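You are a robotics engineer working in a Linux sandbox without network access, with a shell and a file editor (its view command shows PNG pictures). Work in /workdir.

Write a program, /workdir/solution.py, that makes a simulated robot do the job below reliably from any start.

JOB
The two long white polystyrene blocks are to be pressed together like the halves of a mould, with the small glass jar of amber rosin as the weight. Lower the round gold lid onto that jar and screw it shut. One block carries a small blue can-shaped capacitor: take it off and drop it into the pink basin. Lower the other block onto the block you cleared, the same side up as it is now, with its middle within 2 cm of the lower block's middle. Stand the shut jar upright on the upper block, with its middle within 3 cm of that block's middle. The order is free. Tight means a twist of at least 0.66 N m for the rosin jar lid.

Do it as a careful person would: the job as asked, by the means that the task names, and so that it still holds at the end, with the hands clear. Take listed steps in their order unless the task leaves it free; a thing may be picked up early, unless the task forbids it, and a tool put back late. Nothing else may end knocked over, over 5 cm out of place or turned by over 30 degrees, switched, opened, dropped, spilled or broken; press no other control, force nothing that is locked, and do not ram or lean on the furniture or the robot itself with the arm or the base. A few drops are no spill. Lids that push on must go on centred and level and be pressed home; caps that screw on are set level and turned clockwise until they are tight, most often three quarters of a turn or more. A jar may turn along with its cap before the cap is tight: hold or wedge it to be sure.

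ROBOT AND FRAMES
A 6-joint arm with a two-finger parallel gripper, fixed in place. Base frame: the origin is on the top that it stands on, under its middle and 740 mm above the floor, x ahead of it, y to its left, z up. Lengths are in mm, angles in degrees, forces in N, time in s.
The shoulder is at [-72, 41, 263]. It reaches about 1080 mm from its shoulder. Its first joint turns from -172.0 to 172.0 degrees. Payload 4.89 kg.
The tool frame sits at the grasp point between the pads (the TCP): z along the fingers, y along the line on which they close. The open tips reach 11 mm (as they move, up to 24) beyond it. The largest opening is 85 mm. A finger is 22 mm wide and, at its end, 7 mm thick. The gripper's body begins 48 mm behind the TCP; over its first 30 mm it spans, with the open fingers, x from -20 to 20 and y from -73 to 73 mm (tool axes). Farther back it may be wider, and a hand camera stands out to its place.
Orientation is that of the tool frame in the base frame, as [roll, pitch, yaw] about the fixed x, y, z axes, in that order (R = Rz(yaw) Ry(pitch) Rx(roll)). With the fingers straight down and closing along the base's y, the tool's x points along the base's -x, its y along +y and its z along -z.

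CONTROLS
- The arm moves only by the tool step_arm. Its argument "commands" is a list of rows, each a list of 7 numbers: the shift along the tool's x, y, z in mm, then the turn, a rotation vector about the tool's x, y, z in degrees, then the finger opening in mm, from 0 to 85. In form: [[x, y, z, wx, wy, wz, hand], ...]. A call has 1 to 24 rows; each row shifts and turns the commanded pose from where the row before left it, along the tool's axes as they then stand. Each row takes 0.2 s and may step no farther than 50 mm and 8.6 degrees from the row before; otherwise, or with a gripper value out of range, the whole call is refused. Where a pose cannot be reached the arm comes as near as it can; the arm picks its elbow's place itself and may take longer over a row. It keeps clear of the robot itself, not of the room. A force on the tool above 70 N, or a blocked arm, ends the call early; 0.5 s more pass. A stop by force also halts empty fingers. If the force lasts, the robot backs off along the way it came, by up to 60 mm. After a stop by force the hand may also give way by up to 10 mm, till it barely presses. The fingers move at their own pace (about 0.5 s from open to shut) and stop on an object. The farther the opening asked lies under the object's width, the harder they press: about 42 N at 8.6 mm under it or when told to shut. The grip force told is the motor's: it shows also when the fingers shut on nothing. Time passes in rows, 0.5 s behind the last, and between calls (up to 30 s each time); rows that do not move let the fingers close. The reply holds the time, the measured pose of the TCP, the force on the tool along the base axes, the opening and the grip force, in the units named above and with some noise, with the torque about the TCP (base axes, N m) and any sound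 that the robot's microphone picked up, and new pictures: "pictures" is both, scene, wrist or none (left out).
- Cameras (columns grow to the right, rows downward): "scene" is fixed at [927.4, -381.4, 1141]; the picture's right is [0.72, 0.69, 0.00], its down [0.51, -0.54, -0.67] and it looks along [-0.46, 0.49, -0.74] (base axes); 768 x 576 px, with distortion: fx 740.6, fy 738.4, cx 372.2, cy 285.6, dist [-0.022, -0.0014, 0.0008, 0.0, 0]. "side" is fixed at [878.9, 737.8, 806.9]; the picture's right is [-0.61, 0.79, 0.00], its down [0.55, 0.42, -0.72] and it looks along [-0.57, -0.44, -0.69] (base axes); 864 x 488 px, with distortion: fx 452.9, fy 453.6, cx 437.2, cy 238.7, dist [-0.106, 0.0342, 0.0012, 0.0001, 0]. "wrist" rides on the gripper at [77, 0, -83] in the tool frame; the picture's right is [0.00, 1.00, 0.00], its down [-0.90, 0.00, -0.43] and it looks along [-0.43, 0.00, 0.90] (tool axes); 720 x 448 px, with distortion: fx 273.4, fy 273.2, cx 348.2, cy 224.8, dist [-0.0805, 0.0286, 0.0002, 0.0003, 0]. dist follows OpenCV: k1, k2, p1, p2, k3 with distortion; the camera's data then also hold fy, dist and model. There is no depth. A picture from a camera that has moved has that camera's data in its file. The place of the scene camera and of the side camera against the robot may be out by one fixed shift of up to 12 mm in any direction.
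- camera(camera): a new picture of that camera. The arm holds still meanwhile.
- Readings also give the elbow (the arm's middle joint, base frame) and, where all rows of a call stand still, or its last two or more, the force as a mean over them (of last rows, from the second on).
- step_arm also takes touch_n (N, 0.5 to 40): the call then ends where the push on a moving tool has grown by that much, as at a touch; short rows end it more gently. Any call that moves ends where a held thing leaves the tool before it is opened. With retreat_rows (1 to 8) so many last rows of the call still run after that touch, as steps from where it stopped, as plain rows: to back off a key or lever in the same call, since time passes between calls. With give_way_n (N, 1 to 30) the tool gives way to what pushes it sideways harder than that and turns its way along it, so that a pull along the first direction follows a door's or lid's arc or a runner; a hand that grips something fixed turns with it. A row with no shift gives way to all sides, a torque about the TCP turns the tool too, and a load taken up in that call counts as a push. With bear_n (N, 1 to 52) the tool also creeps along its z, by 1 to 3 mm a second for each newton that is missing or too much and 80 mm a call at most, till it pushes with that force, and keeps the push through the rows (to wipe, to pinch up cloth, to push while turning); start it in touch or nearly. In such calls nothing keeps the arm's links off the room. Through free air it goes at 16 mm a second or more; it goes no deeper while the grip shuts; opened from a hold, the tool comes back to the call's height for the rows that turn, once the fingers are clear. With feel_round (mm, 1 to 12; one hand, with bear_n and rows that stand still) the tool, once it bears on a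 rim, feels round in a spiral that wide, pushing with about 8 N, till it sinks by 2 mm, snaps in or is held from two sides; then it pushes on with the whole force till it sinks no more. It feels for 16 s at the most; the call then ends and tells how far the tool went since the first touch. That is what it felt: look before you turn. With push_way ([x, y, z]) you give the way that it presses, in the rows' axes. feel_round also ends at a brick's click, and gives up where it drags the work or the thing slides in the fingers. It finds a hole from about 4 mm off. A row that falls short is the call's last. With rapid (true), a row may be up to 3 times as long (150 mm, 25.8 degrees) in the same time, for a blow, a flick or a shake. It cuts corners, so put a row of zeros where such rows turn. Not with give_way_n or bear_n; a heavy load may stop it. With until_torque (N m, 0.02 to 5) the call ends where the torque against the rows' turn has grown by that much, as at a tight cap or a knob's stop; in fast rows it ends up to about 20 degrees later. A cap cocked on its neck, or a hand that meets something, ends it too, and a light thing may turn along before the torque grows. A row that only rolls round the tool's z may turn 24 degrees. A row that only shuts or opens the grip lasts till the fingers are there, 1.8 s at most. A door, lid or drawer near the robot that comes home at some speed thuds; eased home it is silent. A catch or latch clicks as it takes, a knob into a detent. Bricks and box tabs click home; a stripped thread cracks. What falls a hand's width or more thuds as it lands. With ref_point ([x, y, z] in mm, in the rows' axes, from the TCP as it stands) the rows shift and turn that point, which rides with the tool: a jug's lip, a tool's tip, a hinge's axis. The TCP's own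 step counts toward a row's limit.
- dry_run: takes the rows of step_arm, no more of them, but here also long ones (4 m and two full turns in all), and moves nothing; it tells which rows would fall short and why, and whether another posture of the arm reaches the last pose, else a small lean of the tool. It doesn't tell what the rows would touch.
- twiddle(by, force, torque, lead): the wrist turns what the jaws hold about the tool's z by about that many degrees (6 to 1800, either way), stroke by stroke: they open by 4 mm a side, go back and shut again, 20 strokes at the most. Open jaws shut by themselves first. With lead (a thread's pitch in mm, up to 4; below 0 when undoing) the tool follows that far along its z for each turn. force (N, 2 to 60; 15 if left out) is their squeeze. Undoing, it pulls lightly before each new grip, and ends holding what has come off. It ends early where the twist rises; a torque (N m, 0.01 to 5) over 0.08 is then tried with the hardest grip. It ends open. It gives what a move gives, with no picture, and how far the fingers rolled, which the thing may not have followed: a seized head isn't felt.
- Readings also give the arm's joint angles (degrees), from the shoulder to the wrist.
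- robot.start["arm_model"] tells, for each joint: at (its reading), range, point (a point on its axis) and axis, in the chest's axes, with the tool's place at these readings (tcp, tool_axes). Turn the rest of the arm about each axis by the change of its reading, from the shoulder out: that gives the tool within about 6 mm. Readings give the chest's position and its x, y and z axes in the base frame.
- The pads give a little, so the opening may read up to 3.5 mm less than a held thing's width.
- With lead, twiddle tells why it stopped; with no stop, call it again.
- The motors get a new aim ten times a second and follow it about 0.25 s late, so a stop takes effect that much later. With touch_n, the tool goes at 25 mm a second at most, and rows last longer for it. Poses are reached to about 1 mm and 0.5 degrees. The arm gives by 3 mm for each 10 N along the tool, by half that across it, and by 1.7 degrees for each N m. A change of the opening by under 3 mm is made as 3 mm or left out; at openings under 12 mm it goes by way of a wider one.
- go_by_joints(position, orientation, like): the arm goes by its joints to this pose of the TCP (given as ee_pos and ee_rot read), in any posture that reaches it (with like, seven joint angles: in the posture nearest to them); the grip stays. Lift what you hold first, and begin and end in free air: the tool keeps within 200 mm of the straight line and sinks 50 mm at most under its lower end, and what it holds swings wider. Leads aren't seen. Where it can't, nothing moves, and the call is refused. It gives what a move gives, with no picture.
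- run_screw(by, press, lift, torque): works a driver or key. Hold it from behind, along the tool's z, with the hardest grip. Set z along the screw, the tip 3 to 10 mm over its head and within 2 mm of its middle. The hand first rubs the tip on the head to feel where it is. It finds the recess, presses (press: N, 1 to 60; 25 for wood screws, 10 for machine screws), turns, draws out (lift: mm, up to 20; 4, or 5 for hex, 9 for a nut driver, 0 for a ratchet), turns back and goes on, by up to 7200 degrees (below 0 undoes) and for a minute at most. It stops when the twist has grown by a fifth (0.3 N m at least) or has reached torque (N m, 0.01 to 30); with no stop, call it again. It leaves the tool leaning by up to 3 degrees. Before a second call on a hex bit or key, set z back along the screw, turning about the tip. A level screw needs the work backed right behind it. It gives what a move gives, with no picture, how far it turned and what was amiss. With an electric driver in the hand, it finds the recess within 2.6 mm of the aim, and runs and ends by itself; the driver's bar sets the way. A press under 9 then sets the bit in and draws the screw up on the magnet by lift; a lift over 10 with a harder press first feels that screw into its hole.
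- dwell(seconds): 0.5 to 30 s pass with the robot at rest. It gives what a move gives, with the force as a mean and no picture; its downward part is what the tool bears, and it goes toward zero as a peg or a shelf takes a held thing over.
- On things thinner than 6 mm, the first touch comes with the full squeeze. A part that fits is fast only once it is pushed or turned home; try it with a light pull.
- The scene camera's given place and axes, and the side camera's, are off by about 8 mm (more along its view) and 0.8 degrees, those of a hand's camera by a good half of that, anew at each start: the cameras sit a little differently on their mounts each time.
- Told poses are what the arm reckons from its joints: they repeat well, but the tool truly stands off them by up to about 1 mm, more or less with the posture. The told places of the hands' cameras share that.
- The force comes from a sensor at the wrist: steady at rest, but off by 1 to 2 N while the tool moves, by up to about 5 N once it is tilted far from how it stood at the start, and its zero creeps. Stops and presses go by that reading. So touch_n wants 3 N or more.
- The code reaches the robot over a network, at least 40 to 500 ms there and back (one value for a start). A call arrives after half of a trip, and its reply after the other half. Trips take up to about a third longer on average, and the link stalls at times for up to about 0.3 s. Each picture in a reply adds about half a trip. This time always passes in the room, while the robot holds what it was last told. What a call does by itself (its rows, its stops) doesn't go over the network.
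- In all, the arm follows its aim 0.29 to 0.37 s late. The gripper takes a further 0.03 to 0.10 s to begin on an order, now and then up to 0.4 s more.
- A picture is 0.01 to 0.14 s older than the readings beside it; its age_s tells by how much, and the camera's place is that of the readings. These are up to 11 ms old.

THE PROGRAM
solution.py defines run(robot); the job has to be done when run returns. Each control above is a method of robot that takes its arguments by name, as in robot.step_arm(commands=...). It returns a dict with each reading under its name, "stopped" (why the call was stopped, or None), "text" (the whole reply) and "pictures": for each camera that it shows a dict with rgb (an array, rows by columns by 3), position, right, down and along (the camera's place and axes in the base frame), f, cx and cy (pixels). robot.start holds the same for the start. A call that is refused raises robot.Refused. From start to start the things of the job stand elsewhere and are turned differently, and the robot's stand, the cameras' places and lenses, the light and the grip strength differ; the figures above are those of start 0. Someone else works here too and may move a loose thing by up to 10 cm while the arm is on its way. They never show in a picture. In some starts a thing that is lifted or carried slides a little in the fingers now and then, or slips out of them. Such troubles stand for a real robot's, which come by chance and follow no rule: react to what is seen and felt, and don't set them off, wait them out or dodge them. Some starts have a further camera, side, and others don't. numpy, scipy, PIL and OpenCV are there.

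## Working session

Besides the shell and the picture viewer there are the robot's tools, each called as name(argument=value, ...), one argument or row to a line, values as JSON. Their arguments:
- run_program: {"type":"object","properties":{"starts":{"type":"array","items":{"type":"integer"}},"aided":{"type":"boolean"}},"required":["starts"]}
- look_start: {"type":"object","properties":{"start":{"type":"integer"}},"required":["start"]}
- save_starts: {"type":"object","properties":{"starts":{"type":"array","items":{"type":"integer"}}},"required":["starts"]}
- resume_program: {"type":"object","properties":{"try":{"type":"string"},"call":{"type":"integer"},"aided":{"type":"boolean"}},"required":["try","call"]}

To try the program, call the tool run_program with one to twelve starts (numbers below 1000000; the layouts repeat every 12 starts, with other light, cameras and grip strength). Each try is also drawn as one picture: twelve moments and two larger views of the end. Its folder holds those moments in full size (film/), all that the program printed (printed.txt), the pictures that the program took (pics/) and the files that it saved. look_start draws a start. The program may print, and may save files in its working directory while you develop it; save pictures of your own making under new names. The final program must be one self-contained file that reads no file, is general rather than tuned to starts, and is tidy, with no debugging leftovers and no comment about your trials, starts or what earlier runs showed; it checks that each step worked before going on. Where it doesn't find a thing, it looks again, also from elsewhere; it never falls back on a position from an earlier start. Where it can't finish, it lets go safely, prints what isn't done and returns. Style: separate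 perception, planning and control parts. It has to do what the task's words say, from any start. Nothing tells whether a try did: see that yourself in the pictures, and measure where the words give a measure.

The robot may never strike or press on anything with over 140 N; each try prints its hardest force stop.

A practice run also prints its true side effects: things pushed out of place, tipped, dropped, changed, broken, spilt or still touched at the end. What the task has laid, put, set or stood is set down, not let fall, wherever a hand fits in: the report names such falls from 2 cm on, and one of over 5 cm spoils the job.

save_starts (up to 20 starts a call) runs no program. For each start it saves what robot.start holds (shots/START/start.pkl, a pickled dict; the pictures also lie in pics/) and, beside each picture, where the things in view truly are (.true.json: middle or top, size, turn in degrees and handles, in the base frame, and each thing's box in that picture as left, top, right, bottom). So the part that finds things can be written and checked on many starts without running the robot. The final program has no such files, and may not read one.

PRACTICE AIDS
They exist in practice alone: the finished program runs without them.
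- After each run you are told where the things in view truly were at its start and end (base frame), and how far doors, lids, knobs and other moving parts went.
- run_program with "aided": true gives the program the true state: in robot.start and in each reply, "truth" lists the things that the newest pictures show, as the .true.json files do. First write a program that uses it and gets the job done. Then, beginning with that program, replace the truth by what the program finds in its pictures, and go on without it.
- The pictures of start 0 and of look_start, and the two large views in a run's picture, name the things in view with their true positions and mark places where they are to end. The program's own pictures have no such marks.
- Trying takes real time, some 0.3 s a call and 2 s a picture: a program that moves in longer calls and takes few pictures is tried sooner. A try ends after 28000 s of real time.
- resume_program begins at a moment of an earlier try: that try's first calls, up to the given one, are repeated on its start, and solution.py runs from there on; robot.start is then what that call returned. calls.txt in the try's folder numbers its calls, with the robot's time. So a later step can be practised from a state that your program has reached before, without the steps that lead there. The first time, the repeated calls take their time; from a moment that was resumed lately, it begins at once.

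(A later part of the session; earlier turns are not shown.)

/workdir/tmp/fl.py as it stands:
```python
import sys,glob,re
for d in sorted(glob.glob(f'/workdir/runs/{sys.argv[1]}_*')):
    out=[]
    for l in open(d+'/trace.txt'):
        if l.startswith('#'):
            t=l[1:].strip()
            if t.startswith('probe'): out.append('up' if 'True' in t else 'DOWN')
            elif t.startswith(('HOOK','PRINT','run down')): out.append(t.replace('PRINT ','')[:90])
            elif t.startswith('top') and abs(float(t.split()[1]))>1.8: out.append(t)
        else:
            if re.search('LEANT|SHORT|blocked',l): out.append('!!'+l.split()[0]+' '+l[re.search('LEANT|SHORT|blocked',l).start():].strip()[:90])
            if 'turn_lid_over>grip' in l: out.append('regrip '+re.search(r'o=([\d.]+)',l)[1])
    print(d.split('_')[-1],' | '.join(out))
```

run_program(
  starts=[212,213,214,215,216,217,218,219,220,221,222,223],
  aided=true,
)

```text
start 212: the program ran to its end; ended at 382 s after 221 calls; force stops 0; side effects: none; picture: runs/058_start212/film.png
truly, at the start (base frame, mm): rosin jar middle [563.0, 404.0, 21.0], turned -124.0 degrees; dead capacitor middle [368.0, 368.0, 108.0], turned -135.0 degrees; scrap basin middle [392.0, -24.0, 52.0], turned -135.0 degrees; polystyrene packing block middle [269.0, 301.0, 45.0], turned -135.0 degrees; polystyrene packing block middle [368.0, 368.0, 45.0], turned -135.0 degrees; black wire offcut middle [491.0, -11.0, 63.0]; sound jack plug middle [605.0, -95.0, 40.0], turned -147.0 degrees; keyboard receiver plug middle [624.0, -86.0, 36.0], turned -147.0 degrees; touch screen usb plug middle [637.0, -65.0, 34.0], turned -147.0 degrees; hub usb plug middle [618.0, -76.0, 28.0], turned -147.0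 degrees; screen power plug middle [597.0, -104.0, 28.0], turned -147.0 degrees; screen plug middle [663.0, -48.0, 30.0], turned -147.0 degrees; touch screen cable middle [559.0, 23.0, 11.0]; screen cable middle [550.0, 38.0, 7.0]; flat box of solder wire middle [632.0, -62.0, 9.0], turned -154.0 degrees; hub cable middle [497.0, 50.0, 7.0]
truly, at the end (base frame, mm): rosin jar middle [368.0, 368.0, 200.0], turned 76.0 degrees; dead capacitor middle [361.0, -42.0, 22.0], turned 107.0 degrees; scrap basin middle [392.0, -24.0, 52.0], turned -135.0 degrees; polystyrene packing block middle [368.0, 368.0, 135.0], turned -136.0 degrees; polystyrene packing block middle [368.0, 368.0, 45.0], turned -135.0 degrees; rosin jar lid middle [368.0, 368.0, 219.0], turned 62.0 degrees; memory stick middle [483.0, 250.0, 35.0], turned -135.0 degrees; usb hub middle [463.0, 230.0, 9.0], turned -135.0 degrees
truly, parts that move: up arrow key slides from 0 (shut) to 1 (open) mm: -0 at the start, -0 to -0 on the way, -0 at the end; slash key slides from 0 (shut) to 1 (open) mm: -0 at the start, -0 to -0 on the way, -0 at the end; close bracket key slides from 0 (shut) to 1 (open) mm: -0 at the start, -0 to -0 on the way, -0 at the end; enter key slides from 0 (shut) to 1 (open) mm: -0 at the start, -0 to -0 on the way, -0 at the end; equals key slides from 0 (shut) to 1 (open) mm: -0 at the start, -0 to -0 on the way, -0 at the end; lamp switch slides from 0 (shut) to 12 (open) mm: 12 at the start, 12 to 12 on the way, 12 at the end; forward arrow key slides from 0 (shut) to 1 (open) mm: -0 at the start, -0 to -0 on the way, -0 at the end; quote key slides from 0 (shut) to 1 (open) mm: -0 at the start, -0 to -0 on the way, -0 at the end
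The job is done.

start 213: the program ran to its end; ended at 338 s after 181 calls; force stops 0; side effects: none; picture: runs/058_start213/film.png
truly, at the start (base frame, mm): rosin jar middle [813.0, 58.0, 21.0], turned 81.0 degrees; dead capacitor middle [570.0, 0.0, 108.0], turned 180.0 degrees; scrap basin middle [310.0, -295.0, 52.0], turned 180.0 degrees; polystyrene packing block middle [424.0, 7.0, 45.0], turned 180.0 degrees; polystyrene packing block middle [570.0, 0.0, 45.0], turned 180.0 degrees; memory stick middle [568.0, -165.0, 35.0], turned 180.0 degrees; usb hub middle [540.0, -165.0, 9.0], turned 180.0 degrees; black wire offcut middle [389.0, -355.0, 63.0]; touch screen middle [617.0, -341.0, 25.0], turned 176.0 degrees; hub cable middle [436.0, -316.0, 7.0]; screen cable middle [466.0, -362.0, 7.0]; touch screen cable middle [462.0, -379.0, 11.0]; old heat sink middle [325.0, -259.0, 13.0], turned 165.0 degrees; scrap circuit board middle [332.0, -317.0, 9.0], turned -155.0 degrees; key strip wire middle [631.0, -451.0, 3.0]; touch screen usb plug middle [454.0, -496.0, 34.0], turned 168.0 degrees
truly, at the end (base frame, mm): rosin jar middle [571.0, 0.0, 200.0], turned 56.0 degrees; dead capacitor middle [277.0, -285.0, 22.0], turned 61.0 degrees; scrap basin middle [310.0, -295.0, 52.0], turned 180.0 degrees; polystyrene packing block middle [570.0, 1.0, 135.0], turned 180.0 degrees; polystyrene packing block middle [570.0, 0.0, 45.0], turned 180.0 degrees; rosin jar lid middle [571.0, 0.0, 219.0], turned 176.0 degrees; memory stick middle [568.0, -165.0, 35.0], turned 180.0 degrees; usb hub middle [540.0, -165.0, 9.0], turned 180.0 degrees
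truly, parts that move: up arrow key slides from 0 (shut) to 1 (open) mm: -0 at the start, -0 to -0 on the way, -0 at the end; slash key slides from 0 (shut) to 1 (open) mm: -0 at the start, -0 to -0 on the way, -0 at the end; close bracket key slides from 0 (shut) to 1 (open) mm: -0 at the start, -0 to -0 on the way, -0 at the end; enter key slides from 0 (shut) to 1 (open) mm: -0 at the start, -0 to -0 on the way, -0 at the end; equals key slides from 0 (shut) to 1 (open) mm: -0 at the start, -0 to -0 on the way, -0 at the end; lamp switch slides from 0 (shut) to 12 (open) mm: 12 at the start, 12 to 12 on the way, 12 at the end; forward arrow key slides from 0 (shut) to 1 (open) mm: -0 at the start, -0 to -0 on the way, -0 at the end; quote key slides from 0 (shut) to 1 (open) mm: -0 at the start, -0 to -0 on the way, -0 at the end
The job is done.

start 214: the program ran to its end; ended at 459 s after 244 calls; force stops 0; side effects: none; picture: runs/058_start214/film.png
truly, at the start (base frame, mm): rosin jar middle [113.0, 644.0, 21.0], turned 175.0 degrees; dead capacitor middle [0.0, 520.0, 108.0], turned -90.0 degrees; scrap basin middle [295.0, 260.0, 52.0], turned -90.0 degrees; polystyrene packing block middle [2.0, 435.0, 45.0], turned -90.0 degrees; polystyrene packing block middle [0.0, 520.0, 45.0], turned -90.0 degrees; memory stick middle [165.0, 518.0, 35.0], turned -90.0 degrees; usb hub middle [165.0, 490.0, 9.0], turned -90.0 degrees; rosin jar lid middle [50.0, 770.0, 5.0], turned -90.0 degrees
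truly, at the end (base frame, mm): rosin jar middle [-1.0, 523.0, 200.0], turned 148.0 degrees; dead capacitor middle [283.0, 229.0, 22.0], turned 148.0 degrees; scrap basin middle [295.0, 260.0, 52.0], turned -90.0 degrees; polystyrene packing block middle [0.0, 524.0, 135.0], turned -90.0 degrees; polystyrene packing block middle [0.0, 521.0, 45.0], turned -90.0 degrees; rosin jar lid middle [-1.0, 523.0, 219.0], turned -169.0 degrees; memory stick middle [165.0, 518.0, 35.0], turned -90.0 degrees; usb hub middle [165.0, 490.0, 9.0], turned -90.0 degrees
truly, parts that move: up arrow key slides from 0 (shut) to 1 (open) mm: -0 at the start, -0 to -0 on the way, -0 at the end; slash key slides from 0 (shut) to 1 (open) mm: -0 at the start, -0 to -0 on the way, -0 at the end; close bracket key slides from 0 (shut) to 1 (open) mm: -0 at the start, -0 to -0 on the way, -0 at the end; enter key slides from 0 (shut) to 1 (open) mm: -0 at the start, -0 to -0 on the way, -0 at the end; equals key slides from 0 (shut) to 1 (open) mm: -0 at the start, -0 to -0 on the way, -0 at the end; lamp switch slides from 0 (shut) to 12 (open) mm: 12 at the start, 12 to 12 on the way, 12 at the end; forward arrow key slides from 0 (shut) to 1 (open) mm: -0 at the start, -0 to -0 on the way, -0 at the end; quote key slides from 0 (shut) to 1 (open) mm: -0 at the start, -0 to -0 on the way, -0 at the end
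shut_jar: the lid did not come to rest where it should
The job is done.

start 215: the program ran to its end; ended at 463 s after 208 calls; force stops 0; side effects: none; picture: runs/058_start215/film.png
truly, at the start (base frame, mm): rosin jar middle [791.0, -95.0, 21.0], turned -179.0 degrees; dead capacitor middle [670.0, 0.0, 108.0], turned 180.0 degrees; scrap basin middle [410.0, -295.0, 52.0], turned 180.0 degrees; polystyrene packing block middle [466.0, 27.0, 45.0], turned 180.0 degrees; polystyrene packing block middle [670.0, 0.0, 45.0], turned 180.0 degrees; black wire offcut middle [489.0, -355.0, 63.0]; memory stick middle [668.0, -165.0, 35.0], turned 180.0 degrees; hub cable middle [536.0, -316.0, 7.0]; usb hub middle [640.0, -165.0, 9.0], turned 180.0 degrees; screen cable middle [566.0, -362.0, 7.0]; old heat sink middle [425.0, -259.0, 13.0], turned 165.0 degrees; touch screen cable middle [562.0, -379.0, 11.0]; scrap circuit board middle [432.0, -317.0, 9.0], turned -155.0 degrees; touch screen middle [717.0, -341.0, 25.0], turned 176.0 degrees; sound jack plug middle [510.0, -496.0, 40.0], turned 168.0 degrees; touch screen usb plug middle [554.0, -496.0, 34.0], turned 168.0 degrees
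truly, at the end (base frame, mm): rosin jar middle [669.0, 1.0, 200.0], turned 22.0 degrees; dead capacitor middle [376.0, -284.0, 22.0], turned 62.0 degrees; scrap basin middle [410.0, -295.0, 52.0], turned 180.0 degrees; polystyrene packing block middle [670.0, 0.0, 135.0], turned 179.0 degrees; polystyrene packing block middle [670.0, 0.0, 45.0], turned 180.0 degrees; rosin jar lid middle [669.0, 1.0, 219.0], turned 21.0 degrees; memory stick middle [668.0, -165.0, 35.0], turned 180.0 degrees; usb hub middle [640.0, -165.0, 9.0], turned 180.0 degrees
truly, parts that move: up arrow key slides from 0 (shut) to 1 (open) mm: -0 at the start, -0 to -0 on the way, -0 at the end; slash key slides from 0 (shut) to 1 (open) mm: -0 at the start, -0 to -0 on the way, -0 at the end; close bracket key slides from 0 (shut) to 1 (open) mm: -0 at the start, -0 to -0 on the way, -0 at the end; enter key slides from 0 (shut) to 1 (open) mm: -0 at the start, -0 to -0 on the way, -0 at the end; equals key slides from 0 (shut) to 1 (open) mm: -0 at the start, -0 to -0 on the way, -0 at the end; lamp switch slides from 0 (shut) to 12 (open) mm: 12 at the start, 12 to 12 on the way, 12 at the end; forward arrow key slides from 0 (shut) to 1 (open) mm: -0 at the start, -0 to -0 on the way, -0 at the end; quote key slides from 0 (shut) to 1 (open) mm: -0 at the start, -0 to -0 on the way, -0 at the end
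The job is done.

start 216: the program ran to its end; ended at 515 s after 236 calls; force stops 0; side effects: none; picture: runs/058_start216/film.png
truly, at the start (base frame, mm): rosin jar middle [448.0, 497.0, 21.0], turned -136.0 degrees; dead capacitor middle [403.0, 403.0, 108.0], turned -135.0 degrees; scrap basin middle [428.0, 11.0, 52.0], turned -135.0 degrees; polystyrene packing block middle [242.0, 265.0, 45.0], turned -135.0 degrees; polystyrene packing block middle [403.0, 403.0, 45.0], turned -135.0 degrees; black wire offcut middle [526.0, 24.0, 63.0]; sound jack plug middle [641.0, -60.0, 40.0], turned -147.0 degrees; keyboard receiver plug middle [659.0, -50.0, 36.0], turned -147.0 degrees; touch screen usb plug middle [672.0, -29.0, 34.0], turned -147.0 degrees; hub usb plug middle [653.0, -41.0, 28.0], turned -147.0 degrees; screen plug middle [698.0, -12.0, 30.0], turned -147.0 degrees; screen power plug middle [633.0, -69.0, 28.0], turned -147.0 degrees; touch screen cable middle [594.0, 59.0, 11.0]; screen cable middle [585.0, 74.0, 7.0]; flat box of solder wire middle [667.0, -27.0, 9.0], turned -154.0 degrees; hub cable middle [532.0, 85.0, 7.0]
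truly, at the end (base frame, mm): rosin jar middle [405.0, 402.0, 200.0], turned -7.0 degrees; dead capacitor middle [397.0, -3.0, 22.0], turned 103.0 degrees; scrap basin middle [428.0, 11.0, 52.0], turned -135.0 degrees; polystyrene packing block middle [404.0, 404.0, 135.0], turned -136.0 degrees; polystyrene packing block middle [403.0, 403.0, 45.0], turned -135.0 degrees; rosin jar lid middle [405.0, 402.0, 219.0], turned -159.0 degrees; memory stick middle [518.0, 285.0, 35.0], turned -135.0 degrees; usb hub middle [498.0, 265.0, 9.0], turned -135.0 degrees
truly, parts that move: enter key slides from 0 (shut) to 1 (open) mm: -0 at the start, -0 to -0 on the way, -0 at the end; forward arrow key slides from 0 (shut) to 1 (open) mm: -0 at the start, -0 to -0 on the way, -0 at the end; mute key slides from 0 (shut) to 1 (open) mm: -0 at the start, -0 to -0 on the way, -0 at the end; zero key slides from 0 (shut) to 1 (open) mm: -0 at the start, -0 to -0 on the way, -0 at the end; del key slides from 0 (shut) to 1 (open) mm: -0 at the start, -0 to -0 on the way, -0 at the end; copy key slides from 0 (shut) to 1 (open) mm: -0 at the start, -0 to -0 on the way, -0 at the end; dot key slides from 0 (shut) to 1 (open) mm: -0 at the start, -0 to -0 on the way, -0 at the end; letter l key slides from 0 (shut) to 1 (open) mm: -0 at the start, -0 to -0 on the way, -0 at the end
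shut_jar: the fingers did not get round the jar
The job is done.

start 217: the program ran to its end; ended at 275 s after 159 calls; force stops 0; side effects: none; picture: runs/058_start217/film.png
truly, at the start (base frame, mm): rosin jar middle [197.0, 737.0, 21.0], turned 1.0 degrees; dead capacitor middle [0.0, 670.0, 108.0], turned -90.0 degrees; scrap basin middle [295.0, 410.0, 52.0], turned -90.0 degrees; polystyrene packing block middle [0.0, 410.0, 45.0], turned -90.0 degrees; polystyrene packing block middle [0.0, 670.0, 45.0], turned -90.0 degrees; gooseneck lamp middle [490.0, 330.0, 99.0], turned -90.0 degrees; lamp switch middle [445.0, 255.0, 33.0], slid to 12.0 (shut 0.0, open 12.0); black wire offcut middle [355.0, 489.0, 63.0]; sound jack plug middle [496.0, 510.0, 40.0], turned -102.0 degrees; screen power plug middle [496.0, 498.0, 28.0], turned -102.0 degrees; scrap circuit board middle [317.0, 432.0, 9.0], turned -65.0 degrees; keyboard receiver plug middle [502.0, 530.0, 36.0], turned -102.0 degrees; hub usb plug middle [491.0, 533.0, 28.0], turned -102.0 degrees; screen power cable middle [578.0, 463.0, 18.0]; old heat sink middle [259.0, 425.0, 13.0], turned -105.0 degrees; touch screen usb plug middle [496.0, 554.0, 34.0], turned -102.0 degrees
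truly, at the end (base frame, mm): rosin jar middle [1.0, 671.0, 200.0], turned -55.0 degrees; dead capacitor middle [284.0, 378.0, 22.0], turned 148.0 degrees; scrap basin middle [295.0, 410.0, 52.0], turned -90.0 degrees; polystyrene packing block middle [1.0, 670.0, 135.0], turned -91.0 degrees; polystyrene packing block middle [0.0, 670.0, 45.0], turned -90.0 degrees; rosin jar lid middle [1.0, 671.0, 219.0], turned -152.0 degrees; memory stick middle [165.0, 668.0, 35.0], turned -90.0 degrees; usb hub middle [165.0, 640.0, 9.0], turned -90.0 degrees
truly, parts that move: lamp switch slides from 0 (shut) to 12 (open) mm: 12 at the start, 12 to 12 on the way, 12 at the end; enter key slides from 0 (shut) to 1 (open) mm: -0 at the start, -0 to -0 on the way, -0 at the end; up arrow key slides from 0 (shut) to 1 (open) mm: -0 at the start, -0 to -0 on the way, -0 at the end; slash key slides from 0 (shut) to 1 (open) mm: -0 at the start, -0 to -0 on the way, -0 at the end; close bracket key slides from 0 (shut) to 1 (open) mm: -0 at the start, -0 to -0 on the way, -0 at the end; equals key slides from 0 (shut) to 1 (open) mm: -0 at the start, -0 to -0 on the way, -0 at the end; copy key slides from 0 (shut) to 1 (open) mm: -0 at the start, -0 to -0 on the way, -0 at the end; mute key slides from 0 (shut) to 1 (open) mm: -0 at the start, -0 to -0 on the way, -0 at the end
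shut_jar: a move was cut short (stopped in row 5: the held thing left the tool; the commanded pose is now the measured one)
shut_jar: there is no room to grip the lid
The job is done.

start 218: the program ran to its end; ended at 391 s after 216 calls; force stops 0; side effects: none; picture: runs/058_start218/film.png
truly, at the start (base frame, mm): rosin jar middle [960.0, 105.0, 21.0], turned -90.0 degrees; dead capacitor middle [770.0, 0.0, 108.0], turned 180.0 degrees; scrap basin middle [510.0, -295.0, 52.0], turned 180.0 degrees; polystyrene packing block middle [419.0, 35.0, 45.0], turned -180.0 degrees; polystyrene packing block middle [770.0, 0.0, 45.0], turned -180.0 degrees
truly, at the end (base frame, mm): rosin jar middle [771.0, 1.0, 200.0], turned 91.0 degrees; dead capacitor middle [479.0, -284.0, 22.0], turned 62.0 degrees; scrap basin middle [510.0, -295.0, 52.0], turned 180.0 degrees; polystyrene packing block middle [771.0, 1.0, 135.0], turned 180.0 degrees; polystyrene packing block middle [770.0, 0.0, 45.0], turned -180.0 degrees; rosin jar lid middle [771.0, 1.0, 219.0], turned -80.0 degrees; memory stick middle [768.0, -165.0, 35.0], turned 180.0 degrees; usb hub middle [740.0, -165.0, 9.0], turned 180.0 degrees
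truly, parts that move: enter key slides from 0 (shut) to 1 (open) mm: -0 at the start, -0 to -0 on the way, -0 at the end; up arrow key slides from 0 (shut) to 1 (open) mm: -0 at the start, -0 to -0 on the way, -0 at the end; slash key slides from 0 (shut) to 1 (open) mm: -0 at the start, -0 to -0 on the way, -0 at the end; close bracket key slides from 0 (shut) to 1 (open) mm: -0 at the start, -0 to -0 on the way, -0 at the end; equals key slides from 0 (shut) to 1 (open) mm: -0 at the start, -0 to -0 on the way, -0 at the end; lamp switch slides from 0 (shut) to 12 (open) mm: 12 at the start, 12 to 12 on the way, 12 at the end; forward arrow key slides from 0 (shut) to 1 (open) mm: -0 at the start, -0 to -0 on the way, -0 at the end; quote key slides from 0 (shut) to 1 (open) mm: -0 at the start, -0 to -0 on the way, -0 at the end
shut_jar: the fingers did not get round the jar
The job is done.

start 219: the program ran to its end; ended at 408 s after 233 calls; force stops 0; side effects: none; picture: runs/058_start219/film.png
truly, at the start (base frame, mm): rosin jar middle [421.0, 481.0, 21.0], turned -50.0 degrees; dead capacitor middle [368.0, 368.0, 108.0], turned -135.0 degrees; scrap basin middle [392.0, -24.0, 52.0], turned -135.0 degrees; polystyrene packing block middle [263.0, 287.0, 45.0], turned -135.0 degrees; polystyrene packing block middle [368.0, 368.0, 45.0], turned -135.0 degrees; black wire offcut middle [491.0, -11.0, 63.0]; sound jack plug middle [605.0, -95.0, 40.0], turned -147.0 degrees; touch screen cable middle [559.0, 23.0, 11.0]; keyboard receiver plug middle [624.0, -86.0, 36.0], turned -147.0 degrees; hub cable middle [497.0, 50.0, 7.0]; screen cable middle [550.0, 38.0, 7.0]; touch screen usb plug middle [637.0, -65.0, 34.0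], turned -147.0 degrees; screen power plug middle [597.0, -104.0, 28.0], turned -147.0 degrees; hub usb plug middle [618.0, -76.0, 28.0], turned -147.0 degrees; scrap circuit board middle [424.0, -24.0, 9.0], turned -110.0 degrees; screen plug middle [663.0, -48.0, 30.0], turned -147.0 degrees
truly, at the end (base frame, mm): rosin jar middle [367.0, 366.0, 200.0], turned -114.0 degrees; dead capacitor middle [360.0, -42.0, 22.0], turned 107.0 degrees; scrap basin middle [392.0, -24.0, 52.0], turned -135.0 degrees; polystyrene packing block middle [367.0, 368.0, 135.0], turned -135.0 degrees; polystyrene packing block middle [368.0, 368.0, 45.0], turned -135.0 degrees; rosin jar lid middle [367.0, 366.0, 219.0], turned 156.0 degrees; memory stick middle [483.0, 250.0, 35.0], turned -135.0 degrees; usb hub middle [463.0, 230.0, 9.0], turned -135.0 degrees
truly, parts that move: up arrow key slides from 0 (shut) to 1 (open) mm: -0 at the start, -0 to -0 on the way, -0 at the end; slash key slides from 0 (shut) to 1 (open) mm: -0 at the start, -0 to -0 on the way, -0 at the end; close bracket key slides from 0 (shut) to 1 (open) mm: -0 at the start, -0 to -0 on the way, -0 at the end; enter key slides from 0 (shut) to 1 (open) mm: -0 at the start, -0 to -0 on the way, -0 at the end; equals key slides from 0 (shut) to 1 (open) mm: -0 at the start, -0 to -0 on the way, -0 at the end; lamp switch slides from 0 (shut) to 12 (open) mm: 12 at the start, 12 to 12 on the way, 12 at the end; forward arrow key slides from 0 (shut) to 1 (open) mm: -0 at the start, -0 to -0 on the way, -0 at the end; quote key slides from 0 (shut) to 1 (open) mm: -0 at the start, -0 to -0 on the way, -0 at the end
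shut_jar: the lid did not come to rest where it should
The job is done.

start 220: the program ran to its end; ended at 362 s after 202 calls; force stops 0; side effects: none; picture: runs/058_start220/film.png
truly, at the start (base frame, mm): rosin jar middle [469.0, 533.0, 21.0], turned -53.0 degrees; dead capacitor middle [368.0, 368.0, 108.0], turned -135.0 degrees; scrap basin middle [392.0, -24.0, 52.0], turned -135.0 degrees; polystyrene packing block middle [276.0, 286.0, 45.0], turned -135.0 degrees; polystyrene packing block middle [368.0, 368.0, 45.0], turned -135.0 degrees; memory stick middle [483.0, 250.0, 35.0], turned -135.0 degrees; usb hub middle [463.0, 230.0, 9.0], turned -135.0 degrees
truly, at the end (base frame, mm): rosin jar middle [368.0, 369.0, 200.0], turned -83.0 degrees; dead capacitor middle [361.0, -39.0, 22.0], turned 123.0 degrees; scrap basin middle [392.0, -24.0, 52.0], turned -135.0 degrees; polystyrene packing block middle [367.0, 369.0, 135.0], turned -135.0 degrees; polystyrene packing block middle [368.0, 368.0, 45.0], turned -135.0 degrees; rosin jar lid middle [368.0, 369.0, 219.0], turned 127.0 degrees; memory stick middle [483.0, 250.0, 35.0], turned -135.0 degrees; usb hub middle [463.0, 230.0, 9.0], turned -135.0 degrees
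truly, parts that move: up arrow key slides from 0 (shut) to 1 (open) mm: -0 at the start, -0 to -0 on the way, -0 at the end; slash key slides from 0 (shut) to 1 (open) mm: -0 at the start, -0 to -0 on the way, -0 at the end; lamp switch slides from 0 (shut) to 12 (open) mm: 12 at the start, 12 to 12 on the way, 12 at the end; enter key slides from 0 (shut) to 1 (open) mm: -0 at the start, -0 to -0 on the way, -0 at the end; open bracket key slides from 0 (shut) to 1 (open) mm: -0 at the start, -0 to -0 on the way, -0 at the end; del key slides from 0 (shut) to 1 (open) mm: -0 at the start, -0 to -0 on the way, -0 at the end; minus key slides from 0 (shut) to 1 (open) mm: -0 at the start, -0 to -0 on the way, -0 at the end; letter p key slides from 0 (shut) to 1 (open) mm: -0 at the start, -0 to -0 on the way, -0 at the end
The job is done.

start 221: the program ran to its end; ended at 342 s after 182 calls; force stops 0; side effects: none; picture: runs/058_start221/film.png
truly, at the start (base frame, mm): rosin jar middle [786.0, 93.0, 21.0], turned 1.0 degrees; dead capacitor middle [670.0, 0.0, 108.0], turned 180.0 degrees; scrap basin middle [410.0, -295.0, 52.0], turned 180.0 degrees; polystyrene packing block middle [460.0, 4.0, 45.0], turned -180.0 degrees; polystyrene packing block middle [670.0, 0.0, 45.0], turned -180.0 degrees; old heat sink middle [425.0, -259.0, 13.0], turned 165.0 degrees; black wire offcut middle [489.0, -355.0, 63.0]; memory stick middle [668.0, -165.0, 35.0], turned 180.0 degrees; sponge middle [240.0, -165.0, 16.0]; scrap circuit board middle [432.0, -317.0, 9.0], turned -155.0 degrees; usb hub middle [640.0, -165.0, 9.0], turned 180.0 degrees; hub cable middle [536.0, -316.0, 7.0]
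truly, at the end (base frame, mm): rosin jar middle [670.0, 1.0, 200.0], turned 27.0 degrees; dead capacitor middle [376.0, -285.0, 22.0], turned 61.0 degrees; scrap basin middle [410.0, -295.0, 52.0], turned 180.0 degrees; polystyrene packing block middle [670.0, 0.0, 135.0], turned 180.0 degrees; polystyrene packing block middle [670.0, 0.0, 45.0], turned 180.0 degrees; rosin jar lid middle [670.0, 1.0, 219.0], turned 19.0 degrees; memory stick middle [668.0, -165.0, 35.0], turned 180.0 degrees; usb hub middle [640.0, -165.0, 9.0], turned 180.0 degrees
truly, parts that move: enter key slides from 0 (shut) to 1 (open) mm: -0 at the start, -0 to -0 on the way, -0 at the end; up arrow key slides from 0 (shut) to 1 (open) mm: -0 at the start, -0 to -0 on the way, -0 at the end; slash key slides from 0 (shut) to 1 (open) mm: -0 at the start, -0 to -0 on the way, -0 at the end; close bracket key slides from 0 (shut) to 1 (open) mm: -0 at the start, -0 to -0 on the way, -0 at the end; equals key slides from 0 (shut) to 1 (open) mm: -0 at the start, -0 to -0 on the way, -0 at the end; lamp switch slides from 0 (shut) to 12 (open) mm: 12 at the start, 12 to 12 on the way, 12 at the end; forward arrow key slides from 0 (shut) to 1 (open) mm: -0 at the start, -0 to -0 on the way, -0 at the end; quote key slides from 0 (shut) to 1 (open) mm: -0 at the start, -0 to -0 on the way, -0 at the end
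The job is done.

start 222: the program ran to its end; ended at 388 s after 225 calls; force stops 0; side effects: none; picture: runs/058_start222/film.png
truly, at the start (base frame, mm): rosin jar middle [459.0, 583.0, 21.0], turned -142.0 degrees; dead capacitor middle [403.0, 403.0, 108.0], turned -135.0 degrees; scrap basin middle [428.0, 11.0, 52.0], turned -135.0 degrees; polystyrene packing block middle [271.0, 255.0, 45.0], turned -135.0 degrees; polystyrene packing block middle [403.0, 403.0, 45.0], turned -135.0 degrees; memory stick middle [518.0, 285.0, 35.0], turned -135.0 degrees; usb hub middle [498.0, 265.0, 9.0], turned -135.0 degrees
truly, at the end (base frame, mm): rosin jar middle [402.0, 402.0, 200.0], turned -149.0 degrees; dead capacitor middle [396.0, -7.0, 22.0], turned 103.0 degrees; scrap basin middle [428.0, 11.0, 52.0], turned -135.0 degrees; polystyrene packing block middle [403.0, 403.0, 135.0], turned -135.0 degrees; polystyrene packing block middle [403.0, 403.0, 45.0], turned -135.0 degrees; rosin jar lid middle [402.0, 402.0, 219.0], turned 102.0 degrees; memory stick middle [518.0, 285.0, 35.0], turned -135.0 degrees; usb hub middle [498.0, 265.0, 9.0], turned -135.0 degrees
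truly, parts that move: up arrow key slides from 0 (shut) to 1 (open) mm: -0 at the start, -0 to -0 on the way, -0 at the end; close bracket key slides from 0 (shut) to 1 (open) mm: -0 at the start, -0 to -0 on the way, -0 at the end; enter key slides from 0 (shut) to 1 (open) mm: -0 at the start, -0 to -0 on the way, -0 at the end; equals key slides from 0 (shut) to 1 (open) mm: -0 at the start, -0 to -0 on the way, -0 at the end; slash key slides from 0 (shut) to 1 (open) mm: -0 at the start, -0 to -0 on the way, -0 at the end; lamp switch slides from 0 (shut) to 12 (open) mm: 12 at the start, 12 to 12 on the way, 12 at the end; forward arrow key slides from 0 (shut) to 1 (open) mm: -0 at the start, -0 to -0 on the way, -0 at the end; quote key slides from 0 (shut) to 1 (open) mm: -0 at the start, -0 to -0 on the way, -0 at the end
The job is done.

start 223: the program ran to its end; ended at 369 s after 210 calls; force stops 0; side effects: none; picture: runs/058_start223/film.png
truly, at the start (base frame, mm): rosin jar middle [590.0, -715.0, 21.0], turned 136.0 degrees; dead capacitor middle [544.0, -544.0, 108.0], turned 135.0 degrees; scrap basin middle [152.0, -569.0, 52.0], turned 135.0 degrees; polystyrene packing block middle [301.0, -234.0, 45.0], turned 135.0 degrees; polystyrene packing block middle [544.0, -544.0, 45.0], turned 135.0 degrees
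truly, at the end (base frame, mm): rosin jar middle [545.0, -543.0, 200.0], turned 81.0 degrees; dead capacitor middle [139.0, -538.0, 22.0], turned 18.0 degrees; scrap basin middle [152.0, -569.0, 52.0], turned 135.0 degrees; polystyrene packing block middle [544.0, -544.0, 135.0], turned 134.0 degrees; polystyrene packing block middle [544.0, -545.0, 45.0], turned 135.0 degrees; rosin jar lid middle [545.0, -543.0, 219.0], turned -78.0 degrees; memory stick middle [426.0, -660.0, 35.0], turned 135.0 degrees; usb hub middle [407.0, -640.0, 9.0], turned 135.0 degrees
truly, parts that move: up arrow key slides from 0 (shut) to 1 (open) mm: -0 at the start, -0 to -0 on the way, -0 at the end; slash key slides from 0 (shut) to 1 (open) mm: -0 at the start, -0 to -0 on the way, -0 at the end; close bracket key slides from 0 (shut) to 1 (open) mm: -0 at the start, -0 to -0 on the way, -0 at the end; enter key slides from 0 (shut) to 1 (open) mm: -0 at the start, -0 to -0 on the way, -0 at the end; equals key slides from 0 (shut) to 1 (open) mm: -0 at the start, -0 to -0 on the way, -0 at the end; lamp switch slides from 0 (shut) to 12 (open) mm: 12 at the start, 12 to 12 on the way, 12 at the end; forward arrow key slides from 0 (shut) to 1 (open) mm: -0 at the start, -0 to -0 on the way, -0 at the end; quote key slides from 0 (shut) to 1 (open) mm: -0 at the start, -0 to -0 on the way, -0 at the end
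The job is done.
```

```bash
cd /workdir && python tmp/fl.py $(ls runs | tail -1 | cut -c1-3)
```

```text
start212 HOOK flip | regrip 56.3 | HOOK done | DOWN | regrip 56.8 | up | run down 100 -1.8 | The job is done.
start213 HOOK flip | regrip 56.4 | HOOK done | DOWN | regrip 56.8 | up | run down 88 -1.2 | The job is done.
start214 HOOK flip | regrip 56.8 | HOOK done | DOWN | shut_jar: the lid did not come to rest where it should | DOWN | regrip 56.8 | up | run down 86 2.6 | !!209 SHORT  row 10 (row 10: the arm would meet the robot's body; short by 4.0 mm and 0.0 degree | !!217 SHORT  row 7 (row 7: the arm would meet the robot's body; short by 6.0 mm and 0.0 degrees) | The job is done.
start215 HOOK flip | regrip 56.9 | HOOK done | DOWN | regrip 56.9 | up | run down 88 -1.2 | The job is done.
start216 shut_jar: the fingers did not get round the jar | HOOK flip | regrip 56.4 | HOOK done | DOWN | regrip 56.8 | up | run down 98 -1.2 | The job is done.
start217 shut_jar: a move was cut short (stopped in row 5: the held thing left the tool; the comman | HOOK flip | shut_jar: there is no room to grip the lid | run down 89 -0.9 | The job is done.
start218 shut_jar: the fingers did not get round the jar | HOOK flip | regrip 56.8 | HOOK done | DOWN | regrip 56.5 | up | run down 108 -1.8 | The job is done.
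start219 HOOK flip | regrip 56.5 | HOOK done | DOWN | regrip 56.5 | up | shut_jar: the lid did not come to rest where it should | up | run down 89 -1.1 | The job is done.
start220 HOOK flip | regrip 56.5 | HOOK done | DOWN | regrip 56.5 | up | run down 84 -1.3 | The job is done.
start221 HOOK flip | regrip 56.8 | HOOK done | DOWN | regrip 56.5 | up | run down 83 -1.2 | The job is done.
start222 HOOK flip | regrip 56.2 | HOOK done | DOWN | regrip 47.5 | DOWN | regrip 56.6 | up | run down 108 -1.3 | The job is done.
start223 HOOK flip | regrip 48.5 | HOOK done | DOWN | regrip 56.8 | up | run down 99 -2.0 | The job is done.
```

```bash
cd /workdir && ls && ls src tmp && cat build.sh && wc -l src/*.py
```

```text
build.sh
exp.sh
pics
runs
shots
solution.py
src
start0
tmp
src:
0_head.py
1_perception.py
2_planning.py
3_control.py
4_job.py
dev_trace.py

tmp:
a.png
b.png
bare.npy
base.py
cam.py
cand.py
common.py
crop.py
crop2.py
ctl0.py
d.py
d125.py
d127.py
det.pkl
doff.py
doff2.py
ds.py
e.py
e1.py
e2.py
e3.py
e4.py
e5.py
e6.py
e7.py
ed.py
events.py
exp1.py
exp10.py
exp11.py
exp2.py
exp3.py
exp4.py
exp5.py
exp6.py
exp7.py
exp8.py
exp9.py
exp_head.py
faults1.py
faults2.py
fl.py
flip.py
good_046.py
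good_048.py
lean.py
lidr.py
lidset.pkl
lidset.py
lidv.py
lint.py
m.png
m1.png
m2.png
mk_truth.py
mkbare.py
mont.py
mounts.pkl
off.pkl
rel.py
sc0.png
sc1.png
sc2.png
sol.py
src_048
st.py
stress.py
sum.py
t1.py
t2.py
t3.py
t_ba.py
t_block.py
t_cal.py
t_det.py
t_det2.py
t_scene.py
tr.py
truth.pkl
truth.py
#!/bin/sh
# build.sh [out]   final build;   DEV=1 build.sh   with the call trace
cd /workdir
if [ -n "$DEV" ]; then cat src/[0-9]*.py src/dev_trace.py > ${1:-solution.py}
else cat src/[0-9]*.py | grep -v '#DBG$' > ${1:-solution.py}; fi
exit 0
  210 src/0_head.py
  432 src/1_perception.py
  309 src/2_planning.py
  160 src/3_control.py
  524 src/4_job.py
  102 src/dev_trace.py
 1737 total
```

```bash
cd /workdir && cat src/0_head.py src/3_control.py
```

```text
"""Clear one foam block, stack the other on it and weigh them down with the shut rosin jar.

Lengths are in mm, angles in degrees, forces in N and torques in N m, all in the base frame.
The parts, in order: geometry, perception, planning, control and the job itself.
"""
import itertools
import math
from dataclasses import dataclass, replace

import cv2
import numpy as np
from scipy.linalg import eigh
from scipy.optimize import least_squares
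from scipy.spatial.transform import Rotation


class Setback(Exception):
    """A step did not go as planned; it may be tried again after a fresh look."""


# A picture that makes no sense can also upset the numerics; that, too, calls for a fresh look.
FAILURES = (Setback, ArithmeticError, LookupError, ValueError, cv2.error)


# ======================================================================================
# Geometry
# ======================================================================================

def wrap(angle, period=360.0):
    return (angle + period / 2) % period - period / 2


def direction(angle):
    return np.array([math.cos(math.radians(angle)), math.sin(math.radians(angle))])


def bearing(vector):
    return math.degrees(math.atan2(vector[1], vector[0]))


def turned(vector, angle):
    return vector[0] * direction(angle) + vector[1] * direction(angle + 90)


def distance(a, b):
    return np.linalg.norm(np.asarray(a) - b, axis=-1)


def at_height(xy, z):
    xy = np.asarray(xy, float)
    return np.concatenate([xy, np.full(xy.shape[:-1] + (1,), z)], axis=-1)


def grid(centre, span, cell):
    """Level square grid round centre; the first index runs along x, the second along y."""
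    steps = np.arange(-round(span / cell), round(span / cell) + 1) * float(cell)
    return centre + np.stack(np.meshgrid(steps, steps, indexing="ij"), axis=-1)


def circle(radius, count=48):
    return radius * np.array([direction(a) for a in np.arange(count) * 360 / count])


def lattice(xs, ys, zs):
    return np.stack(np.meshgrid(xs, ys, zs), axis=-1).reshape(-1, 3).astype(float)


@dataclass(frozen=True)
class Solid:
    """A box that is grown by radius across its z; with no length and width, it is a drum."""
    centre: np.ndarray
    axes: np.ndarray
    half: np.ndarray
    radius: float = 0.0

    def gap(self, points):
        beyond = np.maximum(np.abs((points - self.centre) @ self.axes) - self.half, 0)
        across = np.maximum(np.hypot(beyond[..., 0], beyond[..., 1]) - self.radius, 0)
        return np.hypot(across, beyond[..., 2])

    def hides(self, points, eye, margin=3.0):
        """Which of the points lie behind this solid's bounding box, seen from eye."""
        half = self.half + [self.radius, self.radius, 0] + margin
        start = (eye - self.centre) @ self.axes
        rays = (points - eye) @ self.axes + 1e-9
        crossings = np.sort([(-half - start) / rays, (half - start) / rays], axis=0)
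        enters, leaves = crossings[0].max(axis=-1), crossings[1].min(axis=-1)
        return (enters < leaves) & (enters < 1) & (leaves > 0)

    def samples(self, apart=14.0):
        """Points spread through the solid, out to its edges."""
        spans = [np.linspace(-h, h, math.ceil(2 * h / apart) + 1) for h in self.half]
        points = lattice(*spans)
        if self.radius:
            points = (points[:, None] + at_height(circle(self.radius, 12), 0)).reshape(-1, 3)
        return points @ self.axes.T + self.centre


@dataclass(frozen=True)
class Kind:
    """The size of a kind of thing: half its length and width, or its radius, and its height."""
    half_length: float
    half_width: float
    radius: float
    height: float

    @property
    def width(self):
        return 2 * (self.half_width + self.radius)


BLOCK = Kind(130.0, 30.0, 0.0, 90.0)
CAN = Kind(0.0, 0.0, 12.5, 36.0)
LYING_CAN = Kind(18.0, 12.5, 0.0, 25.0)
JAR = Kind(0.0, 0.0, 32.0, 41.0)
LID = Kind(0.0, 0.0, 28.5, 9.0)
SHUT_JAR = Kind(0.0, 0.0, 32.0, 43.5)
BASIN = Kind(0.0, 0.0, 144.0, 103.0)
BLOCK_BEVEL = 3.5
MOUTH_RADIUS, ROSIN_RADIUS, ROSIN_HEIGHT = 21.8, 23.4, 22.0


@dataclass(frozen=True)
class Thing:
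    """A thing in its place: its middle, the height of its underside and its long direction."""
    kind: Kind
    xy: np.ndarray
    z: float = 0.0
    yaw: float = 0.0

    @property
    def top(self):
        return self.z + self.kind.height

    @property
    def axes(self):
        c, s = direction(self.yaw)
        return np.array([[c, -s, 0], [s, c, 0], [0, 0, 1]])

    @property
    def solid(self):
        kind = self.kind
        half = np.array([kind.half_length, kind.half_width, kind.height / 2])
        return Solid(at_height(self.xy, self.z + half[2]), self.axes, half, kind.radius)

    def width_across(self, heading):
        along, across = np.abs(direction(heading - self.yaw))
        kind = self.kind
        return 2 * (kind.half_width * along + kind.half_length * across + kind.radius)

    def gap(self, xy):
        """Level distance of points from the thing's footprint."""
        return self.solid.gap(at_height(xy, self.top))

    def to_base(self, points):
        return points @ self.axes.T + at_height(self.xy, self.z)

    def to_local(self, points):
        return (points - at_height(self.xy, self.z)) @ self.axes

    def close_to(self, other):
        return (self.kind is other.kind and self.z == other.z and distance(self.xy, other.xy) < 10
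                and abs(wrap(self.yaw - other.yaw, 180)) < 8)

    def nudged(self, change):
        return replace(self, xy=self.xy + change[:2], yaw=self.yaw + change[2])


@dataclass(frozen=True)
class Pose:
    """The tool, fingers down: its camera sits towards heading, its tips swing there by lean."""
    xy: np.ndarray
    z: float
    heading: float
    lean: float = 0.0

    @property
    def point(self):
        return at_height(self.xy, self.z)

    @property
    def axes(self):
        return Rotation.from_euler("ZXY", [self.heading, 180, self.lean], degrees=True).as_matrix()

    def raised(self, lift):
        return replace(self, z=self.z + lift)

    def camera_over(self):
        """The pose that has the hand's camera where this one has its fingers."""
        return replace(self, xy=self.xy - CAMERA_AHEAD * direction(self.heading))


WIDE_OPEN, PAD_HALF_WIDTH, CAMERA_AHEAD = 85.0, 11.0, 77.0


def tip_reach(opening):
    """How far the fingertips reach beyond the TCP; they swing on links as they open."""
    return math.sqrt(57.0 ** 2 - (opening / 2 - 6) ** 2) - 32.8


def hand_solids(pose, opening):
    """The pads, the fingers' knees, the knuckles, the body and, last, the camera."""
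    tip, axes = tip_reach(opening), pose.axes
    parts = [((0, side * (opening / 2 + 4), tip - 19), (PAD_HALF_WIDTH, 4, 19)) for side in (-1, 1)]
    parts += [((0, side * (opening / 2 + 12), tip - 50), (14, 14, 12)) for side in (-1, 1)]
    parts += [((0, 0, -63), (20, 73, 15)), ((-7, 0, -130), (47, 40, 50)),
              ((73, 0, -98), (33, 24, 22))]
    return [Solid(pose.point + axes @ centre, axes, np.array(half)) for centre, half in parts]


# ======================================================================================
# Control
# ======================================================================================

class Arm:
    """Moves the tool by rows and tells what it feels."""
    SQUEEZE = 9.0       # opening asked under a thing's width for the full grip
    # Row by row: share of the depth, turn, and how far the fingers have closed.
    STROKE = ((0, 1, 0), (0.3, 0, 0), (0.3, 0, 5), (0.3, 0, 10), (0.034, 15, 15), (0.033, 24, 15),
              (0.033, 24, 15))

    def __init__(self, robot, reach):
        self.robot, self.reach = robot, reach
        self.state = robot.start
        self.order = min(WIDE_OPEN, robot.start["opening"])

    @property
    def axes(self):
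        return Rotation.from_euler("xyz", self.state["ee_rot"], degrees=True).as_matrix()

    @property
    def pose(self):
        _, y, z = self.axes.T
        heading = bearing(y) + 90
        lean = math.degrees(math.asin(z[:2] @ direction(heading)))
        return Pose(np.array(self.state["ee_pos"][:2]), self.state["ee_pos"][2], heading, lean)

    @property
    def opening(self):
        return float(np.clip(self.state["opening"], 0, WIDE_OPEN))

    @property
    def holding(self):
        return self.state["grasp_force"] > 8 and self.opening > self.order + 1

    def picture(self, camera):
        return self.robot.camera(camera=camera)["pictures"][camera]

    def send(self, rows, **options):
        """Run rows until one is stopped or falls short; returns why it was stopped, or None."""
        for first in range(0, len(rows), 24):
            commands = [[float(value) for value in row] for row in rows[first:first + 24]]
            try:
                self.state = self.robot.step_arm(commands=commands, **options)
            except self.robot.Refused as refusal:
                raise Setback(f"a move was refused: {refusal}") from refusal
            if self.state["stopped"] or "out of reach" in self.state["text"]:
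                return self.state["stopped"]
        return None

    def rows_through(self, poses):
        point, axes, rows = self.pose.point, self.axes, []
        for pose in poses:
            turn = Rotation.from_matrix(axes.T @ pose.axes).as_rotvec(degrees=True)
            parts = math.ceil(max(1, distance(pose.point, point) / 49, distance(turn, 0) / 8.5))
            for _ in range(parts):
                rows.append([*(axes.T @ (pose.point - point)) / parts, *turn / parts, self.order])
                axes = axes @ Rotation.from_rotvec(turn / parts, degrees=True).as_matrix()
            point = pose.point
        return rows

    def move(self, *waypoints, step=40.0):
        """Go through free air."""
        poses = [self.pose]
        for waypoint in waypoints:
            poses += self.reach.route(poses[-1], waypoint, step)
        stopped = self.send(self.rows_through(poses[1:]))
        if stopped:
            raise Setback(f"a move was cut short ({stopped})")

    def settle(self, goal, within=0.5):
        """Take up what a move has left over."""
        for _ in range(3):
            if within <= distance(self.pose.point, goal.point) < 20:
                self.move(goal, step=5.0)
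        if distance(self.pose.point, goal.point) > 4:
            raise Setback("the arm did not reach its pose")

    def feel_down(self, goal, force=4.0):
        """Go down to goal, slowly at the end; returns whether something was touched first."""
        start = self.pose
        slow = goal.raised(min(9.0, start.z - goal.z))
        poses = self.reach.route(start, slow, 5.0) + self.reach.route(slow, goal, 1.5)
        return bool(self.send(self.rows_through(poses), touch_n=force))

    def rise(self, lift, step=20.0):
        self.move(self.pose.raised(lift), step=step)

    def rest(self, rows=3, **options):
        return self.send([[0, 0, 0, 0, 0, 0, self.order]] * rows, **options)

    def set_opening(self, opening):
        if abs(opening - self.order) > 0.1 or abs(opening - self.opening) > 3:
            self.order = opening
            self.rest(3)

    def grip(self, width):
        """Shut the fingers; returns whether they hold a thing of that width."""
        self.set_opening(width - self.SQUEEZE)
        return self.holding and -4 < self.opening - width < 3

    def feel_round(self):
        """Circle with a light press until the held lid drops over the neck on whose rim it lies."""
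        self.rest(3, bear_n=8, feel_round=4)
        dbg("feel", self.state["stopped"])  #DBG
        self.unload()

    def run_down(self):
        """Turn the gripped lid clockwise under a light press until it meets its seat."""
        self.rest(3, bear_n=8)
        rows = [[0, 0, 0, 0, 0, turn, self.order] for turn in [3] * 3 + [10] * 18]
        self.send(rows, bear_n=17, until_torque=0.13)
        self.unload()

    def unload(self):
        """Back off until the tool no longer presses."""
        for _ in range(4):
            press = self.state["contact_force"][2]
            if press < 6:
                return
            self.send([[0, 0, -press / 5, 0, 0, 0, self.order]] * 2)

    def pressing_rows(self, steps):
        """Rows for steps of (depth, turn, opening) that lean against the arm's bending outwards."""
        swing, axes, rows = self.reach.solve(self.pose)[0], self.axes, []
        for depth, turn, opening in steps:
            outward, across = (axes.T @ at_height(direction(swing + a), 0) for a in (0, 90))
            spin = 0.04 * depth * across + [0, 0, turn]
            rows.append([*depth * ([0, 0, 1] - 0.1 * outward), *spin, opening])
            axes = axes @ Rotation.from_rotvec(spin, degrees=True).as_matrix()
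        return rows

    def press_and_twist(self, depth, torque):
        """With the fingertips on a lid, press it by aiming depth mm lower, turn it and lift off.

        The press holds the jar still on the bench; the fingers close as it grows, or it would
        fold them up. Returns whether the lid took the torque, and the press that was reached:
        infinite if it was more than the arm allows, None if the stroke tells nothing of it.
        """
        steps = [(share * depth, turn, self.order - shut) for share, turn, shut in self.STROKE]
        self.order = steps[-1][2]
        stopped = self.send(self.pressing_rows(steps), until_torque=torque, rapid=True) or ""
        folded = self.opening > LID.width - 10
        press = None
        if "limit" in stopped:
            press = math.inf
        elif not stopped and self.state["torque"][2] > 0.25:
            press = self.state["contact_force"][2]
        dbg("twist", round(depth, 1), torque, "inf" if "limit" in stopped else self.state["contact_force"][2], self.state["torque"][2], self.opening, stopped[11:40])  #DBG
        if folded:
            self.order = WIDE_OPEN
        retreat = [] if stopped else self.pressing_rows([(-depth / 2, 0, self.order)] * 2)
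        for _ in range(3):      # fingertips that leave the lid may end a call as a lost grip
            if not self.send(retreat + [[0, 0, -7, 0, 0, 0, self.order]] * 3):
                break
            retreat = []
        self.unload()
        return "torque grew" in stopped and not folded, press
```

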